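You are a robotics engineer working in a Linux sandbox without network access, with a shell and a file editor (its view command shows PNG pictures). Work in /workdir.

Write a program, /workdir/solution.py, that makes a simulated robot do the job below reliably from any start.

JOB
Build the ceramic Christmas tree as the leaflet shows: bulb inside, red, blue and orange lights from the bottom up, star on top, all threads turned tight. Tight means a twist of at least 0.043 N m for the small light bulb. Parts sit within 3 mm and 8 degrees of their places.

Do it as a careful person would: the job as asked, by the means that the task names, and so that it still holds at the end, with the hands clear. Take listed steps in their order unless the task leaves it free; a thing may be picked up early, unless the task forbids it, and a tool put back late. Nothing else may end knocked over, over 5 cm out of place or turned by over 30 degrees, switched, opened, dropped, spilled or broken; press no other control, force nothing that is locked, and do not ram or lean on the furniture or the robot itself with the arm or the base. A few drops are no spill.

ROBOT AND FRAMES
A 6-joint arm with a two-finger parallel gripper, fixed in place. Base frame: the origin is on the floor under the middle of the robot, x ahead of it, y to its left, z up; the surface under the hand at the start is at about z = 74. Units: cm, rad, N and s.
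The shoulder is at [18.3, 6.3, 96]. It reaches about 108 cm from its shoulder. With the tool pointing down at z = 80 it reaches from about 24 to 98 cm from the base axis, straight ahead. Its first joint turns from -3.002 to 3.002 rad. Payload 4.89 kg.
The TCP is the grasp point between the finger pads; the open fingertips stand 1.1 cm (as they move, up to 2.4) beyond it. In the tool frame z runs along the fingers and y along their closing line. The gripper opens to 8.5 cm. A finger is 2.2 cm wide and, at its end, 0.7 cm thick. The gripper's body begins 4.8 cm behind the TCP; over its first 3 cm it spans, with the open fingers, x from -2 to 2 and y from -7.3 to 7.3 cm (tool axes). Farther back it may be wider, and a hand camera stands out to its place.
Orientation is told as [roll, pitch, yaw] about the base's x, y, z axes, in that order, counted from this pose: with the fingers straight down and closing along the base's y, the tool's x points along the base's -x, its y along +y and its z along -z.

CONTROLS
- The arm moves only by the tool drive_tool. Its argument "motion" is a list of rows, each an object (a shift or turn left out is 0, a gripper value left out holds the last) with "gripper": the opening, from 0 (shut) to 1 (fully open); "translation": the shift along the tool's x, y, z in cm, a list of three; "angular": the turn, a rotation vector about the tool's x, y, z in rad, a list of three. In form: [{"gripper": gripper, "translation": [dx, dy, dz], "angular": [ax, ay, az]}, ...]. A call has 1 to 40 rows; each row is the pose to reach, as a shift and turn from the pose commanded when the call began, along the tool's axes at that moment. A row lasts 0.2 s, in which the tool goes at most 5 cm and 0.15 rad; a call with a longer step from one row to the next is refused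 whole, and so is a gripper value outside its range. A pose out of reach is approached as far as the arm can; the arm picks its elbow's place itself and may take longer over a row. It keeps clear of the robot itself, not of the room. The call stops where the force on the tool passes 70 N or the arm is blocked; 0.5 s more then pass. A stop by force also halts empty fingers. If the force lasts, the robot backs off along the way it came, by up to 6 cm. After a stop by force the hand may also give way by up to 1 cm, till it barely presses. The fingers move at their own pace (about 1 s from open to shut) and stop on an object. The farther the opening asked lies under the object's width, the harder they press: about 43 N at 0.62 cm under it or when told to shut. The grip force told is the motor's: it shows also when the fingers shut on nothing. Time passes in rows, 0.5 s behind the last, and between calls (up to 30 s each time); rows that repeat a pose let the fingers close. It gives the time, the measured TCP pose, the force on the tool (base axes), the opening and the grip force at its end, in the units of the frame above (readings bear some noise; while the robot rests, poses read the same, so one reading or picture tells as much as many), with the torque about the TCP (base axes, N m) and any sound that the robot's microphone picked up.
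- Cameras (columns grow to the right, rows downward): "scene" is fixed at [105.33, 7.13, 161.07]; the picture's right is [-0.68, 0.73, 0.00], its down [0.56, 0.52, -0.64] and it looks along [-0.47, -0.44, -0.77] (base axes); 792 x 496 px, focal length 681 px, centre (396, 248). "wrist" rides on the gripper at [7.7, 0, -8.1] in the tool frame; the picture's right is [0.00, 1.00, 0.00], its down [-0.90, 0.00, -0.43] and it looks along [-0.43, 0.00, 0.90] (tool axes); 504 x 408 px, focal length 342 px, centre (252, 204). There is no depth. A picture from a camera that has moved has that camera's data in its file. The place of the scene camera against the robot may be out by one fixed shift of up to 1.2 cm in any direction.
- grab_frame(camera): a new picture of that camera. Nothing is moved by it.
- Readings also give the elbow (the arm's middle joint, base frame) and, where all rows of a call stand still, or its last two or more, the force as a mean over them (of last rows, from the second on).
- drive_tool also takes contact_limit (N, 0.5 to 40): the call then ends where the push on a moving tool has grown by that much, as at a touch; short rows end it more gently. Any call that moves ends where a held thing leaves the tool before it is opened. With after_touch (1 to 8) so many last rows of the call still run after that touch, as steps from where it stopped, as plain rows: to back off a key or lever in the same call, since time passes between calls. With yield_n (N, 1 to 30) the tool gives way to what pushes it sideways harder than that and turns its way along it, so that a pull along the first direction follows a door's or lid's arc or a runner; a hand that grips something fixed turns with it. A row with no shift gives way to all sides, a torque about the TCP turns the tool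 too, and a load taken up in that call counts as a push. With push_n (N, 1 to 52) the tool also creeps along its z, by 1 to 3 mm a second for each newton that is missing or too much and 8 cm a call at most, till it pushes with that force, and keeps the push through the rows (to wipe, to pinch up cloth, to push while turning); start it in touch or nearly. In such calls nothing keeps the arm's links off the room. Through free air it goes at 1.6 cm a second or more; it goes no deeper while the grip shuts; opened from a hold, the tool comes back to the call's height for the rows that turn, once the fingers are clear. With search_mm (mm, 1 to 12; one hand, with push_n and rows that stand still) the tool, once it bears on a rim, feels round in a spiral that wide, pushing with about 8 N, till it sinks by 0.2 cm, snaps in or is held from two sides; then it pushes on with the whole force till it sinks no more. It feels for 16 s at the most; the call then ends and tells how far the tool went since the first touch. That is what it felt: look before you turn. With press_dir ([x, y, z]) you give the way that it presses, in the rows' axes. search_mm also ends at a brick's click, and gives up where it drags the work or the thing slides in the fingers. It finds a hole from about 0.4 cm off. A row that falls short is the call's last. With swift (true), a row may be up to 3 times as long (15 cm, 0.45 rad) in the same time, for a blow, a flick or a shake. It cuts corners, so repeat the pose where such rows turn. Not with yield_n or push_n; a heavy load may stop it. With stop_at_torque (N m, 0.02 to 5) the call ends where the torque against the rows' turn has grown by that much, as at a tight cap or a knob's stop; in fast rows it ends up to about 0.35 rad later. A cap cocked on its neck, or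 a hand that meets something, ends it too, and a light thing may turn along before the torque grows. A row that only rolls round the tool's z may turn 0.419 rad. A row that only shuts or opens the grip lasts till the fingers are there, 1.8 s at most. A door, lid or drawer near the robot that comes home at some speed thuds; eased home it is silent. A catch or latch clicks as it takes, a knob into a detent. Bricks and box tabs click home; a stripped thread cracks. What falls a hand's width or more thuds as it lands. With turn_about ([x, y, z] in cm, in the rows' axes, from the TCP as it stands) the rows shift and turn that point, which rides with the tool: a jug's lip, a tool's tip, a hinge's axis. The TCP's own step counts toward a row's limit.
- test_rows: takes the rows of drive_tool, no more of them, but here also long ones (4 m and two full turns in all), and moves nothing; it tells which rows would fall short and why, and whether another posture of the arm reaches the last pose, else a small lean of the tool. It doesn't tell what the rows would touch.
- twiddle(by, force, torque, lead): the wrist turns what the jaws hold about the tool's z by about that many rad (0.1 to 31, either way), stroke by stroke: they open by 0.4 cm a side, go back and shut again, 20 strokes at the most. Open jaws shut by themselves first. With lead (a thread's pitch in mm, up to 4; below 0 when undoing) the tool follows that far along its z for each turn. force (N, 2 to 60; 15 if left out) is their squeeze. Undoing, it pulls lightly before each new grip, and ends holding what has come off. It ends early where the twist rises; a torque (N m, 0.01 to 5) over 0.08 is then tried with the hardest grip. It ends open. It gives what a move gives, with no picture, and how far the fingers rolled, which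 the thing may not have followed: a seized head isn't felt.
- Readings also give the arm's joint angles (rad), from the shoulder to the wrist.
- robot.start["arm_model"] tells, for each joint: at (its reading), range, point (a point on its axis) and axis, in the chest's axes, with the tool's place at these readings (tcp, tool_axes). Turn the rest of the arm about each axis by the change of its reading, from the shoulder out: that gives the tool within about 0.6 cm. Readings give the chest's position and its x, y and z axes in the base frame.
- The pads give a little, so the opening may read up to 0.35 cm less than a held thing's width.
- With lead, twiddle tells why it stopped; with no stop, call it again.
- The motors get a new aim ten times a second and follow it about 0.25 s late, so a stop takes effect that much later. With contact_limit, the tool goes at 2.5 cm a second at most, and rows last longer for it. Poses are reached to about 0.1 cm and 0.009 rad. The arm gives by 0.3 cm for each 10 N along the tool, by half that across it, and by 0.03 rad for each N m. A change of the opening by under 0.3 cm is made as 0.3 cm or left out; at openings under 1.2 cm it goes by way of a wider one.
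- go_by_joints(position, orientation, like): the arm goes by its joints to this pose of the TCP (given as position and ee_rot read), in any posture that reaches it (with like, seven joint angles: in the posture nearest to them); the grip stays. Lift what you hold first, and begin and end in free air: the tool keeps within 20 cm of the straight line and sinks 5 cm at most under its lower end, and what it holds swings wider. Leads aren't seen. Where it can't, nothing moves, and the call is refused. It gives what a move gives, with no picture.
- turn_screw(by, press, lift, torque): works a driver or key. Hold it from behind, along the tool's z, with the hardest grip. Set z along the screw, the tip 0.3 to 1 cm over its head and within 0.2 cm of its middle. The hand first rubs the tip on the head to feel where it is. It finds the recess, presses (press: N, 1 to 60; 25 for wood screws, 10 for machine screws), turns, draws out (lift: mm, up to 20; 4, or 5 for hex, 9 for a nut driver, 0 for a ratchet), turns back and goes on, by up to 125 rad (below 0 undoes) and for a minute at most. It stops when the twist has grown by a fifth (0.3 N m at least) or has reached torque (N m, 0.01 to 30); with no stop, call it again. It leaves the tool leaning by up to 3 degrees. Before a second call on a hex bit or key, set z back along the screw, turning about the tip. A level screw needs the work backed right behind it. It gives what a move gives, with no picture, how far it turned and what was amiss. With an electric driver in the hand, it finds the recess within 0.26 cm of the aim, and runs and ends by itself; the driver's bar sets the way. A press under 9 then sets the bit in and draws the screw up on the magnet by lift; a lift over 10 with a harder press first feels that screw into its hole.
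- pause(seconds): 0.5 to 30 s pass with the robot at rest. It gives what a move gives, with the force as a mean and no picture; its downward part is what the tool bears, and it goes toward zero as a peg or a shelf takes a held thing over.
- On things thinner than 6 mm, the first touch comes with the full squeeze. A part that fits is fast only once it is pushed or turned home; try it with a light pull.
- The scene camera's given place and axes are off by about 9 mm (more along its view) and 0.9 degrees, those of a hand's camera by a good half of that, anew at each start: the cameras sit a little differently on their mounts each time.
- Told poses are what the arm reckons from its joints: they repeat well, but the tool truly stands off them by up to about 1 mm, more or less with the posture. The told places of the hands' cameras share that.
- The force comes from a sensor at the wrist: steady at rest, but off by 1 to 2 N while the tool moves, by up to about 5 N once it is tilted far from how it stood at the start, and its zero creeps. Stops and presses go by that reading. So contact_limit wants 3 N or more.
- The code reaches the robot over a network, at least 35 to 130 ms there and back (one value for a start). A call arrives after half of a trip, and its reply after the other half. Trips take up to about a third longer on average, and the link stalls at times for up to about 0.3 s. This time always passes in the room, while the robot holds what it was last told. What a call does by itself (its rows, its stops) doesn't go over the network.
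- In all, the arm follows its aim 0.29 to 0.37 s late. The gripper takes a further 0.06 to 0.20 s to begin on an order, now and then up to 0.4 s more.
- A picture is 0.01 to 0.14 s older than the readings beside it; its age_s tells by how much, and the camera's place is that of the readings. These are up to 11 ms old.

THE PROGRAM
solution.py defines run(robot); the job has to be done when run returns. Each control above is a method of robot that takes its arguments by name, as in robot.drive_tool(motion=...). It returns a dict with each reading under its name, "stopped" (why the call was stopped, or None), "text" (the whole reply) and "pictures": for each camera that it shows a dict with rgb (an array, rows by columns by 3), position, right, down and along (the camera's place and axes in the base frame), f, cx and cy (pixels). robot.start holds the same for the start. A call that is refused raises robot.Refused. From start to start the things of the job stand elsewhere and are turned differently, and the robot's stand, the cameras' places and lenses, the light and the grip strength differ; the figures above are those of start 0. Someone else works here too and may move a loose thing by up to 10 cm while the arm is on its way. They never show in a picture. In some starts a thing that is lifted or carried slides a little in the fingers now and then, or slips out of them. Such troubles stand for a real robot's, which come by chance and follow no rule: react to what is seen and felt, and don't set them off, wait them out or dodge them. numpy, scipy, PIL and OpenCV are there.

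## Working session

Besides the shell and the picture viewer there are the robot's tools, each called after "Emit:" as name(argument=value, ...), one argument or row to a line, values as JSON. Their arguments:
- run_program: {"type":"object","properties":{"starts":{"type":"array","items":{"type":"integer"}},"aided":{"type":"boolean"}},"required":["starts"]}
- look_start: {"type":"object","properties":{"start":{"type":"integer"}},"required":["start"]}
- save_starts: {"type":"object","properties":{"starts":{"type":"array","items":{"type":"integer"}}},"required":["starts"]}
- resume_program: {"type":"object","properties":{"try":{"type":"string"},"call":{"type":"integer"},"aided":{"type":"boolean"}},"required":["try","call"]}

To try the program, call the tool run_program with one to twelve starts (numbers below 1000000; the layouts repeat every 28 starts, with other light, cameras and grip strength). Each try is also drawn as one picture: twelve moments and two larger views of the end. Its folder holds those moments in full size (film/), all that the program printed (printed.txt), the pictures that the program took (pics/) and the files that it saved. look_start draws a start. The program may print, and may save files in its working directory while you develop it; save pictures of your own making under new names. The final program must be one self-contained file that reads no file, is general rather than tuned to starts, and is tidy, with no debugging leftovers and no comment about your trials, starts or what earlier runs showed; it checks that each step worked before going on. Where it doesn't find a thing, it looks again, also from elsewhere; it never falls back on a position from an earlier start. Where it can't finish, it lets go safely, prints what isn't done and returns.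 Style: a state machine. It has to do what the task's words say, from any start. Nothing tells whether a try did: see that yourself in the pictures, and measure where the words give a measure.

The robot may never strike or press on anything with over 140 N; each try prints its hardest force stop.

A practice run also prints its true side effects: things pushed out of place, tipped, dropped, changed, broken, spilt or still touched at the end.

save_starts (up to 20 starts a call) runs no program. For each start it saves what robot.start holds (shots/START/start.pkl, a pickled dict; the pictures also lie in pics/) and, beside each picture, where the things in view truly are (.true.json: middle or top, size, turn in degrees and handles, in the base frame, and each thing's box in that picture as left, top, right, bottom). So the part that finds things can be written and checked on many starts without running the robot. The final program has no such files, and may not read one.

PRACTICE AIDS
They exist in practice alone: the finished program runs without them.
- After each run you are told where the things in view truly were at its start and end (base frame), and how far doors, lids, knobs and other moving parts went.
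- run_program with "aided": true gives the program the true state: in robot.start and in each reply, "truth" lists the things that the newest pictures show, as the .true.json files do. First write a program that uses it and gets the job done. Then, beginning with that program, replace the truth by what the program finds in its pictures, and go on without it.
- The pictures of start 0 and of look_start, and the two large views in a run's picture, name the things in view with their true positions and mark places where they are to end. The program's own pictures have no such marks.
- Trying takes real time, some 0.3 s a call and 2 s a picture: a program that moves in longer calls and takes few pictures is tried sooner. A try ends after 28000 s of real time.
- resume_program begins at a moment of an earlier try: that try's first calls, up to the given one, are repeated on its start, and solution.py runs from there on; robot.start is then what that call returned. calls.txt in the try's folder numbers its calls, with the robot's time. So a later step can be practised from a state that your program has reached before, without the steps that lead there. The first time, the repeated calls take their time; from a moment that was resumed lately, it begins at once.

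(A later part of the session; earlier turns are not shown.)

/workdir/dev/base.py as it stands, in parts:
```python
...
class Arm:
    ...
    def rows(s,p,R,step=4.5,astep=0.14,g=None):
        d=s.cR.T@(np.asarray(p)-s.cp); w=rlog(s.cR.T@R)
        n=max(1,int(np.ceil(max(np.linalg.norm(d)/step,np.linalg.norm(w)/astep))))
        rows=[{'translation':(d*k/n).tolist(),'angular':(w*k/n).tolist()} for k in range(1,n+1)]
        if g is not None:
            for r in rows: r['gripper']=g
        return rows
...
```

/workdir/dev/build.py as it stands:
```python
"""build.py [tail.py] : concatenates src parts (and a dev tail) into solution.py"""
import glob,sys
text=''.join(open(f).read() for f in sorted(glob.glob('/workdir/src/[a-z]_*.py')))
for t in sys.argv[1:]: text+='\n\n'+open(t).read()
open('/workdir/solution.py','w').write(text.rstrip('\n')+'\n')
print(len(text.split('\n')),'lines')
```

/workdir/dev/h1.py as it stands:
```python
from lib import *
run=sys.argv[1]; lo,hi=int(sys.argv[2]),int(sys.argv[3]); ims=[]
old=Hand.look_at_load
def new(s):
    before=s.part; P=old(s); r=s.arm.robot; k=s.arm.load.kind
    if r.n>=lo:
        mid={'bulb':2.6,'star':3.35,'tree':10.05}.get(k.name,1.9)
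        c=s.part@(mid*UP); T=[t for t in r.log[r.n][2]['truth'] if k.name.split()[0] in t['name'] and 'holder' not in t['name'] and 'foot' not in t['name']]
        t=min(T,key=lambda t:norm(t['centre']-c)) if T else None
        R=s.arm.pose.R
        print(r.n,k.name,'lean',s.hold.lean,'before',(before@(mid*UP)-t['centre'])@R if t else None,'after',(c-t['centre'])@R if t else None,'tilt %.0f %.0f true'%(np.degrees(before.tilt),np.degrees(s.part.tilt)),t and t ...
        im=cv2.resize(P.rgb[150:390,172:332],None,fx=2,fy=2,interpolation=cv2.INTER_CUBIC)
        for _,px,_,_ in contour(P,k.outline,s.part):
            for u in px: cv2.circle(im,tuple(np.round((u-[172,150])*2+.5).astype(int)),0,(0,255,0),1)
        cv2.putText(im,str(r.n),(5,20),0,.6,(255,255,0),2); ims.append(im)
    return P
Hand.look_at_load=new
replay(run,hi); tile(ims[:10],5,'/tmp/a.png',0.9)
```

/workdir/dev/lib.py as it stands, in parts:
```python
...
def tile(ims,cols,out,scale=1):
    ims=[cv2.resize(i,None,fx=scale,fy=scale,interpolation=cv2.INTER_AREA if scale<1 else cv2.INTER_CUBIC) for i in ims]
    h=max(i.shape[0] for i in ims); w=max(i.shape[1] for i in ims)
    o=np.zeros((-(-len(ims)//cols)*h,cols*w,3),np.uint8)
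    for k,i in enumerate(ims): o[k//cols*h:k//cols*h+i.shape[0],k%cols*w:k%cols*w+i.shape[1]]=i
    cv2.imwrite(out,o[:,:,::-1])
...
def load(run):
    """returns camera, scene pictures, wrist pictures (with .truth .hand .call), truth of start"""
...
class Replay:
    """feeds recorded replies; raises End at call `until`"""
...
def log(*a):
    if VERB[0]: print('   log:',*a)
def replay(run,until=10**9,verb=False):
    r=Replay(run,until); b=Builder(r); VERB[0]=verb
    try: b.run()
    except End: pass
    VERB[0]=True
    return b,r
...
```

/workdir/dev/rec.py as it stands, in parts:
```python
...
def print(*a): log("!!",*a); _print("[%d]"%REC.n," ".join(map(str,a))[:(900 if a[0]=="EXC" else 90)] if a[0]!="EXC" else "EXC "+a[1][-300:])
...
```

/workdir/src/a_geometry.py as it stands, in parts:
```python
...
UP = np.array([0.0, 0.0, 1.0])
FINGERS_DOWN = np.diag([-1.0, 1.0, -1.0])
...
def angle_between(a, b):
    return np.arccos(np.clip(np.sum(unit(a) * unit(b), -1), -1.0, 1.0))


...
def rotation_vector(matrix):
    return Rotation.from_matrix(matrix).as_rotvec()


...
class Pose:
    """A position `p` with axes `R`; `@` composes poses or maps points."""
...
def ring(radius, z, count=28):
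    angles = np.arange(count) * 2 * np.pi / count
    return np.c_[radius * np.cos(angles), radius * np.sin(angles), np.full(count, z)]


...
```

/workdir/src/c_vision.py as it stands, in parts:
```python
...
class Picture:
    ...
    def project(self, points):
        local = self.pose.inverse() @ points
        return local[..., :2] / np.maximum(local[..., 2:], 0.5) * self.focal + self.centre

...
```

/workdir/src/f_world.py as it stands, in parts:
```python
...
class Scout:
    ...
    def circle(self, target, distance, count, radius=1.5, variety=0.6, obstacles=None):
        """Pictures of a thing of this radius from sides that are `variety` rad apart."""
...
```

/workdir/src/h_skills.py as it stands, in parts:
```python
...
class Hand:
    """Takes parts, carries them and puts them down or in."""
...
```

View /tmp/a.png

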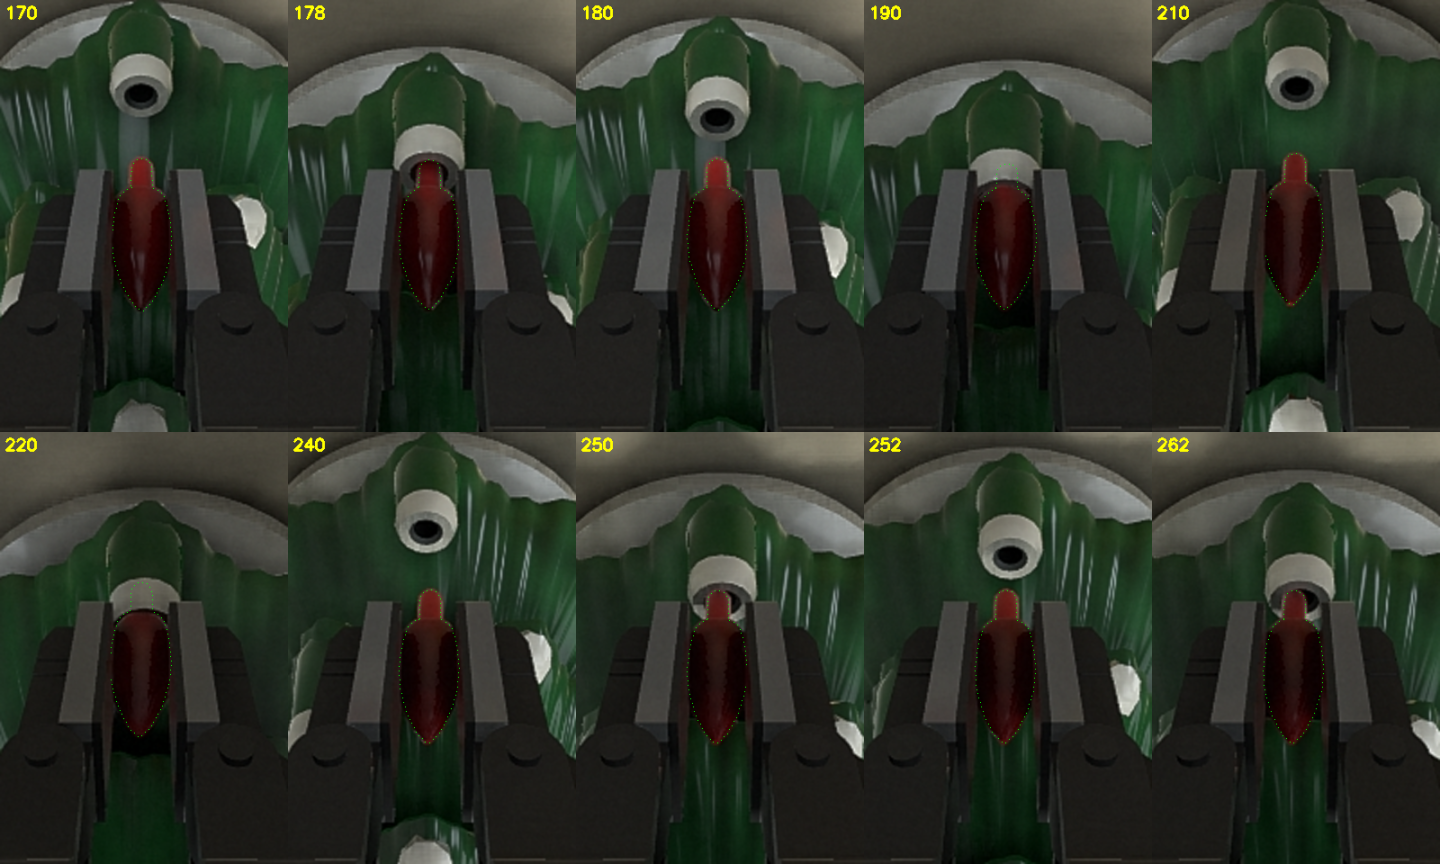

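```bash
cd /workdir/dev; cat > h2.py <<'EOF'
from lib import *
r=Replay(sys.argv[1]); lo,hi=int(sys.argv[2]),int(sys.argv[3]); last=None
np.set_printoptions(precision=3,suppress=True,linewidth=170)
for n,(name,kw,rep) in enumerate(r.log):
    if 'position' not in rep: continue
    pose=Pose(rep['position'],Rotation.from_euler('xyz',rep['ee_rot']).as_matrix()@FINGERS_DOWN)
    if name=='drive_tool' and lo<=n<=hi:
        row=kw['motion'][-1]; want=last.R@row.get('translation',[0,0,0]); wr=last.R@row.get('angular',[0,0,0])
        print(n,len(kw['motion']),'ask',want.round(2),'err',(pose.p-last.p-want).round(2),'rot err',(rotation_vector(pose.R@last.R.T)-wr).round(3),rep['contact_force'],kw.get('contact_limit',''),(rep['stopped'] or '')[:18],'%.1f'%rep['clock'])
    last=pose
print(r.log[int(sys.argv[4])][2]['text'])
EOF
python h2.py 016_start12 238 274 247
```

```text
238 7 ask [-0.   -0.01  4.23] err [-0.03  0.01  0.06] rot err [-0.  0.  0.] [0.1, -1.3, 0.2]   568.5
239 21 ask [ 11.15 -21.16   3.99] err [ 0.09  0.01 -0.02] rot err [-0.001  0.001  0.002] [-0.8, -0.8, 0.3]   574.4
241 3 ask [ 0.13  0.   -0.84] err [ 0.    0.08 -0.07] rot err [ 0.002  0.001 -0.   ] [-0.7, -0.8, 0.7]   576.0
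242 3 ask [-0.01 -0.07  0.07] err [-0.01 -0.05  0.05] rot err [-0.002 -0.001  0.   ] [-0.4, -0.4, 0.6]   577.3
243 3 ask [ 0.02  0.05 -0.05] err [-0.02 -0.05  0.04] rot err [ 0.002  0.001 -0.   ] [-0.7, -0.5, 0.4]   578.7
244 3 ask [ 0.02  0.04 -0.74] err [-0.01  0.06 -0.01] rot err [0. 0. 0.] [-1.0, -0.7, 1.3]   580.1
245 3 ask [ 0.01 -0.06  0.01] err [-0.01  0.06  0.  ] rot err [0. 0. 0.] [-1.0, -0.9, 0.9]   581.4
246 3 ask [ 0.01 -0.06 -0.  ] err [ 0.07 -0.08  0.  ] rot err [-0.002 -0.001  0.   ] [-0.7, -0.9, 0.8]   582.8
247 17 ask [ 0.   -0.01 -2.25] err [-0.04  0.06  1.28] rot err [ 0.002  0.001 -0.   ] [-0.7, -0.4, 1.1] 3.5 stopped in row 9:  585.3
248 4 ask [ 0.04 -0.05  0.25] err [ 0.04 -0.1  -0.01] rot err [-0.002 -0.001  0.   ] [-0.4, -0.5, 0.8]   586.8
249 15 ask [-0.04  0.09 -1.52] err [ 0.06 -0.01  1.39] rot err [ 0.002  0.001 -0.   ] [-0.4, -1.1, 1.3] 3.5 stopped in row 5:  588.4
251 6 ask [-0.    0.    1.56] err [ 0.   -0.02  0.  ] rot err [0. 0. 0.] [-0.3, -0.5, -0.1]   590.6
253 3 ask [-0.13  0.11 -0.01] err [ 0.03  0.04 -0.  ] rot err [-0.002 -0.001  0.   ] [-0.6, -1.2, 0.0]   592.1
254 3 ask [-0.03 -0.04  0.  ] err [-0.1  -0.06  0.01] rot err [ 0.002  0.001 -0.   ] [0.0, -0.6, 0.4]   593.5
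255 3 ask [ 0.1   0.06 -0.01] err [ 0.01  0.01 -0.02] rot err [0. 0. 0.] [-0.2, -0.9, 0.5]   594.9
256 3 ask [ 0.21 -0.01 -0.68] err [0.06 0.07 0.03] rot err [-0.002 -0.001  0.   ] [-0.6, -1.1, 1.1]   596.2
257 3 ask [-0.06 -0.07 -0.03] err [ 0.02 -0.03  0.05] rot err [ 0.002  0.001 -0.   ] [-0.5, -1.0, 0.8]   597.5
258 3 ask [-0.02  0.03 -0.05] err [-0.06 -0.02 -0.07] rot err [-0.002 -0.001  0.   ] [-0.2, -0.4, 0.8]   599.0
259 17 ask [ 0.   -0.01 -2.18] err [0.03 0.02 1.39] rot err [-0.009 -0.006 -0.001] [-0.4, -0.5, 1.5] 3.5 stopped in row 8:  601.2
260 4 ask [-0.03 -0.01  0.25] err [-0.06  0.03  0.01] rot err [ 0.001 -0.002 -0.004] [-0.1, -1.1, 0.6]   602.8
261 16 ask [ 0.06 -0.03 -1.64] err [-0.    0.02  1.31] rot err [0.001 0.002 0.001] [-0.6, -0.1, 1.6] 3.5 stopped in row 6:  604.6
263 6 ask [ 0.   -0.    1.63] err [-0.    0.03  0.04] rot err [-0.001 -0.002 -0.001] [-0.7, -0.4, 0.1]   606.8
265 3 ask [-0.12 -0.03 -0.03] err [-0.04 -0.07  0.02] rot err [0. 0. 0.] [-0.3, -0.3, 0.6]   608.3
266 3 ask [ 0.04  0.07 -0.02] err [-0.    0.03 -0.1 ] rot err [0. 0. 0.] [-0.4, -0.8, 0.3]   609.7
267 3 ask [ 0.   -0.03  0.1 ] err [ 0.02  0.03 -0.  ] rot err [0. 0. 0.] [-0.6, -0.8, 0.3]   611.0
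268 3 ask [-0.02  0.19 -0.7 ] err [ 0.04 -0.    0.07] rot err [0. 0. 0.] [-0.2, -1.1, 1.0]   612.4
269 3 ask [-0.04  0.   -0.07] err [ 0.04  0.01 -0.02] rot err [0. 0. 0.] [-0.5, -1.0, 1.4]   613.8
270 3 ask [-0.04 -0.01  0.02] err [-0.05 -0.   -0.03] rot err [-0.001  0.002  0.001] [-0.3, -1.2, 1.3]   615.1
271 17 ask [ 0.    0.   -2.22] err [ 0.03 -0.03  0.19] rot err [0. 0. 0.] [-0.3, -1.0, 1.4] 3.5 stopped in row 16: 619.0
272 4 ask [-0.03  0.03  0.25] err [ 0.02 -0.02 -0.03] rot err [ 0.001 -0.002 -0.001] [-0.4, -0.7, 1.1]   620.5
273 6 ask [-0.02  0.02 -0.41] err [-0.05 -0.01  0.19] rot err [-0.001  0.002  0.001] [-0.3, -1.2, 1.3] 3.5 stopped in row 6:  622.3
clock: 585.3
position: [85.02, -15.23, 84.86]
ee_rot: [-0.003, -0.251, 1.833]
contact_force: [-0.7, -0.4, 1.1]
ft_torque: [0.17, -0.04, -0.04]
opening: 1.24
grip_force: 22.2
joint angles: [-0.417, 0.951, 0.0, 0.901, 1.693, 1.374, -2.265]
elbow: [37.9, -13.41, 120.7]
joints allow a turn about the tool's z of: [5.236, -0.698]
chest position: [-0.0, 0.0, 96.01]
chest axes: [[1.0, 0.0, 0.0], [0.0, 1.0, 0.0], [0.0, 0.0, 1.0]]
stopped in row 9: the force on the tool changed by as much as was asked; the commanded pose now lies on the row's line, as far along as the tool got
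```

```bash
cd /workdir/dev; cat > h3.py <<'EOF'
from lib import *
ims=[]; old=find_hole; B=[None]
def find_hole(P,mouth,radius):
    m=old(P,mouth,radius)
    if radius:
        c=P.project(m).astype(int); im=cv2.resize(P.rgb[c[1]-34:c[1]+22,c[0]-28:c[0]+28],None,fx=6,fy=6,interpolation=cv2.INTER_CUBIC)
        for rad,z,col in ((.42,0,(0,255,0)),(.7,0,(255,0,0)),(.75,-.6,(0,0,255))):
            for u in P.project(m+ring(rad,z,20)): cv2.circle(im,tuple(np.round((u-c+[28,34])*6+2.5).astype(int)),1,col,-1)
        ims.append(im); print(m-mouth, np.degrees(angle_between(P.pose.p-m,UP)))
    return m
replay('016_start12',390); tile(ims[:8],4,'/tmp/a.png',1)
EOF
python h3.py
```

```text
Traceback (most recent call last):
  File "/workdir/dev/h3.py", line 11, in <module>
    replay('016_start12',390); tile(ims[:8],4,'/tmp/a.png',1)
                               ~~~~^^^^^^^^^^^^^^^^^^^^^^^^^^
  File "/workdir/dev/lib.py", line 8, in tile
    h=max(i.shape[0] for i in ims); w=max(i.shape[1] for i in ims)
ValueError: max() iterable argument is empty
```

View /tmp/a.png

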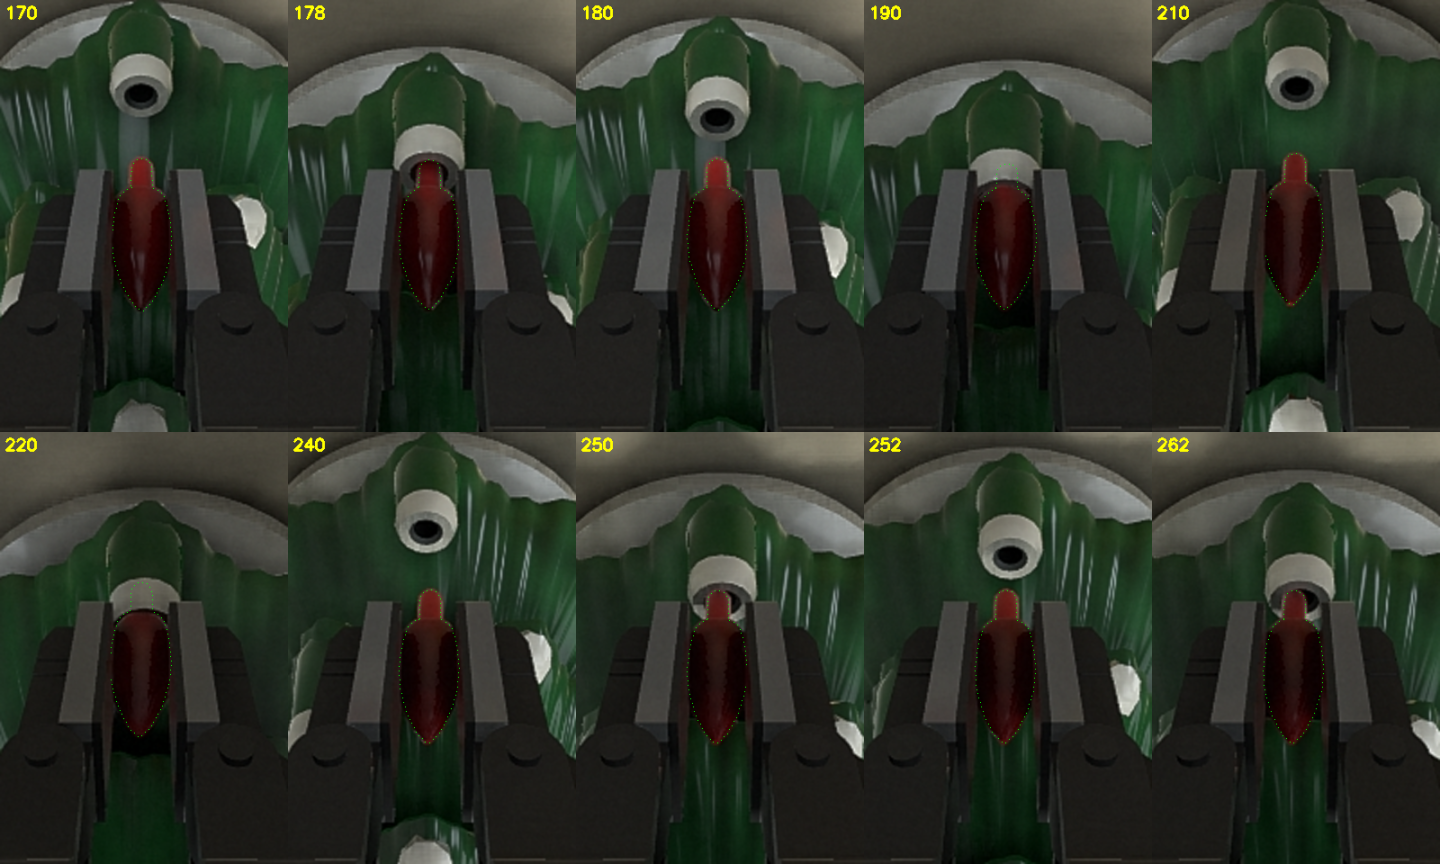

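```bash
cd /workdir/dev; sed -i 's/^replay(/import lib; lib.find_hole=find_hole\nreplay(/' h3.py; python h3.py && echo ok
```

```text
[-0.1  -0.03  0.  ] 39.662526211676884
[-0.03  0.02  0.  ] 41.89355653435257
[-0.03  0.07  0.  ] 39.4847591337444
[0.04 0.   0.  ] 40.312960029089155
[ 0.01 -0.02  0.  ] 42.742673126084235
[ 0.02 -0.02  0.  ] 42.510311612384896
[0.05 0.12 0.  ] 34.19428269494006
[-0.06  0.07  0.  ] 40.11704244844412
[-0.02  0.03  0.  ] 41.13281152978098
[0.02 0.03 0.  ] 34.899084308289446
ok
```

View /tmp/a.png

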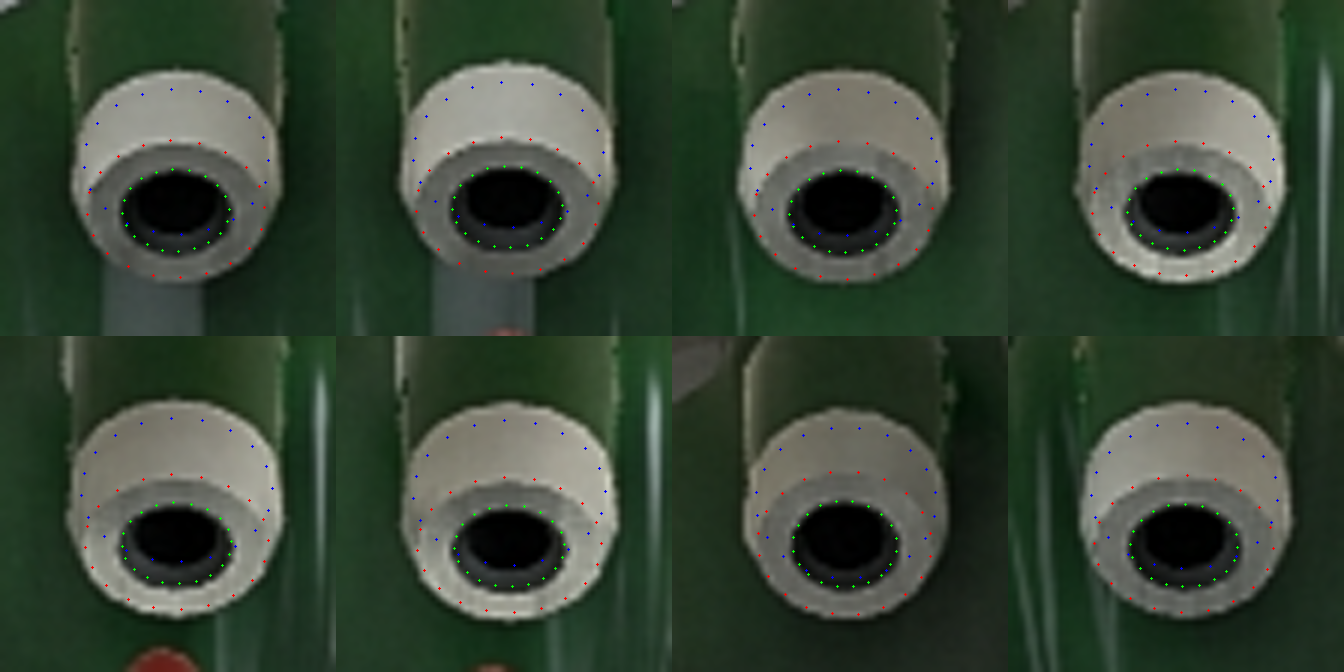

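```bash
cd /workdir; cat > dev/x_back.py <<'EOF'
def run(robot):
    import pickle
    r=robot.pause(seconds=.5); R=Rotation.from_euler('xyz',r['ee_rot']).as_matrix()@FINGERS_DOWN
    rng=np.random.default_rng(0); c=np.array(r['position'],float); home=c+[0,0,3.]; out=[]
    def go(p,n,hold,tag,**kw):
        nonlocal c
        d=R.T@(p-c); rows=[{'translation':(d*k/n).tolist()} for k in range(1,n+1)]; rows+=rows[-1:]*hold
        r=robot.drive_tool(motion=rows,**kw); out.append((tag,p-c,np.array(r['position'])-p,r['ee_rot'],r['joint angles'])); c=p.copy()
    for k in range(16):
        hold=[0,2,6,0][k%4]; kw={'contact_limit':8} if k%4==3 else {}
        go(home+np.r_[rng.normal(0,.5,2),0],3,hold,'up',**kw)
        for j in range(4): go(c+np.r_[rng.normal(0,.06,2)*(j==2),-.4],2,hold,'dn%d'%j,**kw)
    pickle.dump(out,open('o.pkl','wb'))
EOF
python dev/build.py dev/x_back.py
```

```text
2209 lines
```

Emit:
resume_program(
  try="016_start12",
  call=240,
)

```text
start 12: the program ran to its end; ended at 704 s after 81 calls; force stops 0; side effects: tree red is still touched; picture: runs/017_start12/film.png
truly, at the start (base frame, cm): ceramic tree foot middle [82.7, -6.3, 76.8], turned -62.0 degrees; ceramic tree middle [66.2, 20.7, 83.9], turned 11.0 degrees; red peg light middle [92.5, -24.2, 75.9], turned -175.0 degrees; red peg light middle [88.9, -23.1, 75.9], turned -98.0 degrees; red peg light middle [54.8, -23.8, 75.9], turned 176.0 degrees; red peg light middle [74.5, 5.9, 75.9], turned -31.0 degrees; blue peg light middle [57.8, -15.5, 75.9], turned 49.0 degrees; blue peg light middle [88.7, -32.4, 75.9], turned 118.0 degrees; blue peg light middle [69.7, -4.4, 75.9], turned 125.0 degrees; blue peg light middle [61.8, 4.9, 75.9], turned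 96.0 degrees; orange peg light middle [51.9, -35.8, 75.9], turned 75.0 degrees; orange peg light middle [66.8, -8.2, 75.9], turned 117.0 degrees; orange peg light middle [52.5, -27.2, 75.9], turned -128.0 degrees; orange peg light middle [60.7, -4.6, 75.9], turned -164.0 degrees; tree star middle [82.1, -21.4, 78.1], turned -87.0 degrees; small light bulb middle [75.5, -46.8, 75.1], turned -118.0 degrees
truly, at the end (base frame, cm): ceramic tree foot middle [82.7, -6.3, 76.8], turned -71.0 degrees; ceramic tree middle [82.5, -6.2, 87.5], turned 16.0 degrees; red peg light middle [74.6, -8.4, 81.9], turned -138.0 degrees; red peg light middle [54.8, -23.8, 75.9], turned 176.0 degrees; red peg light middle [84.6, -14.4, 86.7], turned 86.0 degrees; blue peg light middle [57.8, -15.5, 75.9], turned 49.0 degrees; blue peg light middle [88.7, -32.4, 75.9], turned 118.0 degrees; blue peg light middle [69.7, -4.4, 75.9], turned 125.0 degrees; blue peg light middle [61.8, 4.9, 75.9], turned 96.0 degrees; orange peg light middle [51.9, -35.8, 75.9], turned 75.0 degrees; orange peg light middle [66.8, -8.2, 75.9], turned 117.0 degrees; orange peg light middle [52.5, -27.2, 75.9], turned -128.0 degrees; orange peg light middle [60.7, -4.6, 75.9], turned -164.0 degrees; tree star middle [82.1, -21.4, 78.1], turned -87.0 degrees; star holder middle [82.1, -21.4, 75.0], turned -87.0 degrees; bulb holder middle [83.0, -33.5, 75.0], turned -90.0 degrees
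```

```bash
cd /workdir; python - <<'EOF'
import pickle,numpy as np,glob
np.set_printoptions(precision=2,suppress=True,linewidth=200)
o=pickle.load(open(sorted(glob.glob('runs/017*/o.pkl'))[0],'rb'))
for k in range(16):
    s=o[5*k:5*k+5]; print(k%4,s[0][1][:2],*[np.round(x[2]*100).astype(int) for x in s],s[3][1][:2])
EOF
```

```text
0 [ 0.06 -0.07] [-1  5  3] [-1  5  1] [-1  5  3] [ 1 -4  3] [ 2 -4  3] [0.08 0.06]
1 [-0.45  0.03] [-3  5 -4] [-1  6  4] [0 4 1] [ 0 -4 -3] [ 0 -5  2] [-0.03 -0.02]
2 [0.28 0.68] [ 2 -5 -2] [-1 -3 -3] [-1 -4 -3] [ 3  0 -2] [ 3  3 -1] [-0.04 -0.06]
3 [-0.4  -0.73] [-1 -2 -3] [ 1 -2 -3] [ 4 -1 -3] [ 4  1 -5] [ 4  2 -4] [-0.04 -0.01]
0 [-0.09  0.87] [ 7  1 -3] [-3  2 -5] [ 2  0 -7] [ 5 -2 -6] [ 7 -5 -3] [0.09 0.12]
1 [ 0.72 -1.48] [-3 -1 -5] [ 2 -1 -3] [ 3 -3 -3] [ 4  2 -2] [ 5  4 -1] [0.03 0.04]
2 [-0.42 -0.02] [ 3 -4 -9] [ 4 -4 -9] [ 5 -4 -1] [-2 -1 -4] [-2 -1 -4] [0.1  0.08]
3 [0.15 0.85] [ 4 -6 -7] [ 5 -8 -9] [ 2 -8 -3] [-1  1 -7] [-2  0 -5] [-0.04  0.06]
0 [ 0.11 -0.71] [  5  -1 -11] [ 4 -1 -7] [ 5 -2 -7] [ 7  1 -6] [ 3 -3 -9] [0.03 0.08]
1 [-0.27  1.03] [ 1  0 -4] [ 1 -1 -4] [ 2  1 -5] [ 3  4 -7] [  2   2 -10] [ 0.01 -0.04]
2 [ 0.39 -0.26] [  7  -7 -11] [  6  -5 -12] [  5  -4 -10] [  1  -7 -11] [ 2 -7 -1] [-0.04  0.04]
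3 [-0.5  -0.48] [ 4 -3 -9] [ 6 -2 -9] [ 5  0 -9] [ 7 -8 -7] [ 8 -7 -8] [0.09 0.04]
0 [0.6  0.32] [ 3  0 -7] [ 3 -3 -9] [ 2 -2 -9] [11 -4 -8] [  9  -5 -11] [-0.09  0.02]
1 [-0.83 -0.3 ] [11  3 -7] [ 6 -7 -8] [ 9 -6 -8] [ 4 -2 -8] [ 3 -4 -6] [0.08 0.07]
2 [0.61 0.01] [ 12  -1 -17] [13  0 -7] [ 9 -3 -8] [ 11  -9 -10] [ 10  -8 -13] [-0.11 -0.01]
3 [-0.2  -0.16] [  9  -4 -16] [ 9 -4 -9] [  7  -4 -12] [  8  -5 -17] [  5  -7 -14] [ 0.02 -0.01]
```

```bash
cd /workdir/dev; sed -i 's/ims.append(im)$/ims.append(im) if (len(sys.argv)<5 or str(r.n) in sys.argv[4:]) else 0/' h1.py; python h1.py 016_start12 160 420 294 302 323 385 395 >/dev/null
```

```text
(no output)
```

View /tmp/a.png

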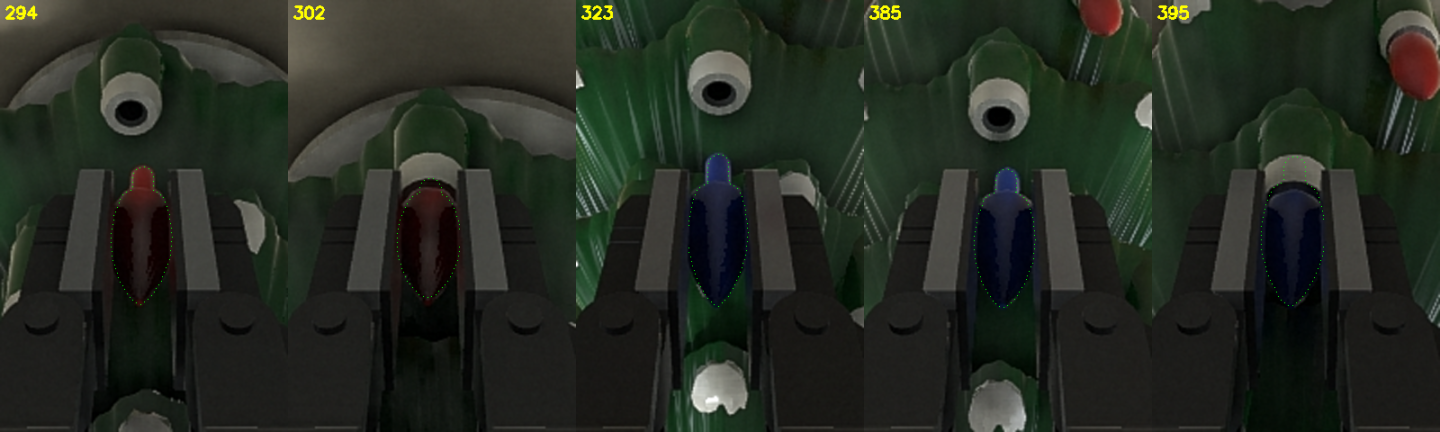

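```bash
cd /workdir/dev; python h1.py 016_start2 90 247 101 122 166 167 165 164 163 241 242 240 239 238 | cut -c1-150; python - <<'EOF'
from lib import *
r=Replay('016_start2')
for n in (95,131,160,161,162,163,164,165,166,167,170,171,246,258):
    print(n,r.log[n][0],[(t['name'][-4:],t['centre'],t['tilt']) for t in r.log[n][2].get('truth',[]) if 'ceramic' in t['name']])
EOF
```

```text
92 bulb lean 0.85 before [ 0.16 -0.04 -0.23] after [ 0.13 -0.03 -0.18] tilt 0 1 true 8 h 81.20
101 bulb lean 0.85 before [ 0.13 -0.01 -0.27] after [ 0.12 -0.01 -0.28] tilt 1 0 true 8 h 79.47
103 bulb lean 0.85 before [ 0.19 -0.   -0.2 ] after [ 0.17 -0.   -0.18] tilt 0 1 true 8 h 81.16
111 bulb lean 0.85 before [ 0.13  0.02 -0.23] after [ 0.13 -0.01 -0.22] tilt 1 1 true 8 h 79.62
113 bulb lean 0.85 before [ 0.14 -0.04 -0.22] after [ 0.12 -0.02 -0.2 ] tilt 1 1 true 8 h 81.12
122 bulb lean 0.85 before [-0.01  0.   -0.11] after [-0.11 -0.04  0.04] tilt 1 2 true 0 h 78.87
166 tree lean 0.8 before [ 0.13  0.01 -0.14] after [ 0.33 -0.01 -0.34] tilt 0 2 true 0 h 85.46
place_tree: the tree met something on its way down
173 tree lean 0.8 before [ 0.23 -0.03 -0.26] after [ 0.19 -0.03 -0.22] tilt 1 1 true 2 h 78.96
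238 tree lean 0.6 before [ 0.1   0.   -0.06] after [-0.07 -0.03 -0.01] tilt 0 2 true 0 h 85.41
95 drive_tool [('foot', [63.3, -49.5, 76.8], 0), ('tree', [94.4, -48.7, 83.9], 0)]
131 grab_frame [('foot', [63.2, -49.4, 76.8], 0), ('tree', [94.4, -48.7, 83.9], 0)]
160 drive_tool [('foot', [63.2, -49.4, 76.8], 0), ('tree', [94.4, -48.7, 83.9], 0)]
161 drive_tool [('foot', [63.2, -49.4, 76.8], 0), ('tree', [94.4, -48.7, 83.9], 0)]
162 drive_tool [('foot', [63.2, -49.4, 76.8], 0), ('tree', [94.4, -48.7, 83.9], 0)]
163 drive_tool [('foot', [63.2, -49.4, 76.8], 0), ('tree', [94.4, -48.7, 83.9], 0)]
164 drive_tool [('foot', [63.2, -49.4, 76.8], 0), ('tree', [94.4, -48.7, 89.3], 0)]
165 drive_tool [('foot', [63.2, -49.4, 76.8], 0), ('tree', [63.2, -49.5, 95.5], 0)]
166 grab_frame [('foot', [63.2, -49.4, 76.8], 0), ('tree', [63.2, -49.5, 95.5], 0)]
167 drive_tool [('foot', [63.2, -49.4, 76.8], 0), ('tree', [63.5, -49.6, 95.6], 2)]
170 drive_tool [('foot', [63.2, -49.4, 76.8], 0), ('tree', [63.6, -49.7, 88.7], 2)]
171 drive_tool [('foot', [63.2, -49.4, 76.8], 0), ('tree', [63.2, -49.4, 95.5], 0)]
246 drive_tool [('foot', [63.2, -49.4, 76.8], 0), ('tree', [63.2, -49.4, 87.6], 0)]
258 grab_frame [('foot', [63.2, -49.4, 76.8], 0), ('tree', [63.2, -49.5, 87.5], 0)]
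```

View /tmp/a.png

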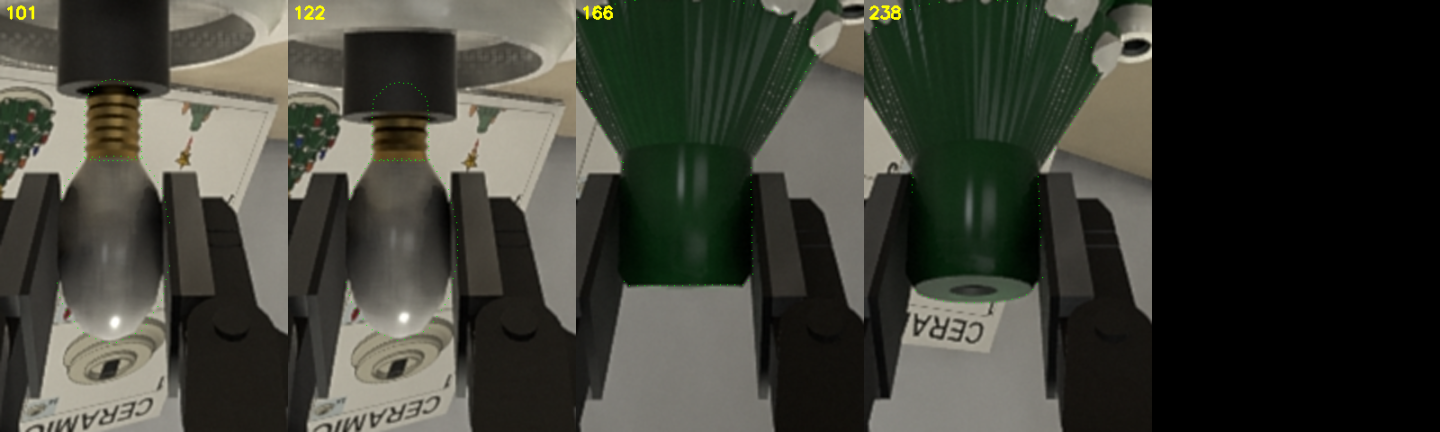

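```bash
cd /workdir/dev; python - <<'EOF'
from lib import *
for run,rng in (('016_start2',range(76,93)),('016_start12',range(60,77))):
  r=Replay(run)
  for n in rng:
    print(n,r.log[n][0][:5],r.log[n][2].get('position'),r.log[n][2].get('opening'),[(t['centre'],t['tilt'],t['yaw']) for t in r.log[n][2].get('truth',[]) if 'light bulb' in t['name']])
  old=Hand.pick
  def new(s,th,h):
    print('pick',th.pose@(2.6*UP),np.degrees(th.pose.tilt),h.lean); old(s,th,h); 
  Hand.pick=new; replay(run,rng[-1]); Hand.pick=old
for n in (0,8):
    print([(t['name'][:3],t['centre'],t['tilt'],t['size']) for t in json.load(open(f'../shots/{n}/pics/000_scene.true.json')) if 'peg' in t['name'] and t['tilt']>20])
EOF
```

```text
76 drive [52.93, -29.83, 81.58] 8.53 [([47.4, -29.4, 75.1], 90, 145.0)]
77 grab_ None None [([47.4, -29.4, 75.1], 90, 145.0)]
78 drive [52.93, -29.83, 81.59] 3.15 [([47.4, -29.4, 75.1], 90, 145.0)]
79 drive [48.75, -30.34, 82.13] 3.15 [([47.4, -29.4, 75.1], 90, 145.0)]
80 grab_ None None [([47.4, -29.4, 75.1], 90, 145.0)]
81 drive [48.73, -30.3, 80.37] 3.15 [([47.4, -29.4, 75.1], 90, 145.0)]
82 drive [48.73, -30.29, 80.38] 3.15 [([47.4, -29.4, 75.1], 90, 145.0)]
83 drive [48.71, -30.31, 80.48] 3.15 [([47.4, -29.4, 75.1], 90, 145.0)]
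84 drive [48.77, -30.24, 76.53] 3.15 [([47.4, -29.4, 75.1], 90, 145.0)]
85 drive [48.77, -30.24, 76.54] 2.2 [([47.4, -29.4, 75.1], 90, 53.0)]
86 drive [48.78, -30.27, 82.09] 2.2 [([47.4, -29.4, 80.7], 90, 52.0)]
87 drive [62.37, -48.16, 86.27] 2.2 [([63.2, -49.5, 84.7], 1, 123.0)]
88 grab_ None None [([63.2, -49.5, 84.7], 1, 123.0)]
89 drive [62.33, -48.22, 85.05] 2.2 [([63.3, -49.7, 83.7], 8, 123.0)]
90 drive [62.49, -48.24, 85.05] 2.2 [([63.4, -49.7, 83.7], 8, 123.0)]
91 drive [62.43, -48.16, 85.15] 2.2 [([63.4, -49.6, 83.8], 8, 123.0)]
92 grab_ None None [([63.4, -49.6, 83.8], 8, 123.0)]
pick [ 67.37 -51.88  76.5 ] 0.014050186842229093 0.0
pick [ 47.41 -29.4   75.05] 91.54820064898486 0.85
60 drive [76.21, -45.48, 80.43] 3.2 [([75.5, -46.8, 75.1], 90, -118.0)]
61 drive [76.21, -45.5, 80.54] 3.2 [([75.5, -46.8, 75.1], 90, -118.0)]
62 drive [76.24, -45.38, 80.44] 3.2 [([75.5, -46.8, 75.1], 90, -118.0)]
63 drive [76.16, -45.45, 76.63] 3.2 [([75.5, -46.8, 75.1], 90, -118.0)]
64 drive [76.16, -45.45, 76.64] 2.2 [([75.4, -46.8, 75.1], 90, 150.0)]
65 drive [76.17, -45.45, 82.12] 2.2 [([75.4, -46.8, 80.6], 90, 149.0)]
66 drive [81.12, -6.11, 86.41] 2.2 [([82.6, -6.3, 84.8], 2, 168.0)]
67 grab_ None None [([82.6, -6.3, 84.8], 2, 168.0)]
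68 drive [81.16, -6.12, 86.04] 2.2 [([82.3, -6.3, 84.1], 12, 168.0)]
69 drive [81.26, -6.04, 86.04] 2.2 [([82.4, -6.2, 84.1], 12, 168.0)]
70 drive [81.11, -6.13, 86.1] 2.2 [([82.3, -6.3, 84.2], 12, 168.0)]
71 grab_ None None [([82.3, -6.3, 84.2], 12, 168.0)]
72 drive [81.08, -6.0, 85.14] 2.2 [([82.8, -6.3, 83.7], 7, 168.0)]
73 drive [81.09, -6.0, 85.15] 2.2 [([82.8, -6.3, 83.7], 7, 168.0)]
74 drive [81.17, -6.13, 85.01] 2.2 [([82.8, -6.4, 83.6], 7, 168.0)]
75 grab_ None None [([82.8, -6.4, 83.6], 7, 168.0)]
76 drive [80.98, -6.0, 85.21] 2.2 [([82.7, -6.3, 83.8], 7, 168.0)]
pick [ 75.4  -46.89  75.12] 91.90273271055688 0.85Traceback (most recent call last):
  File "<stdin>", line 11, in <module>
TypeError: string indices must be integers, not 'str'
```

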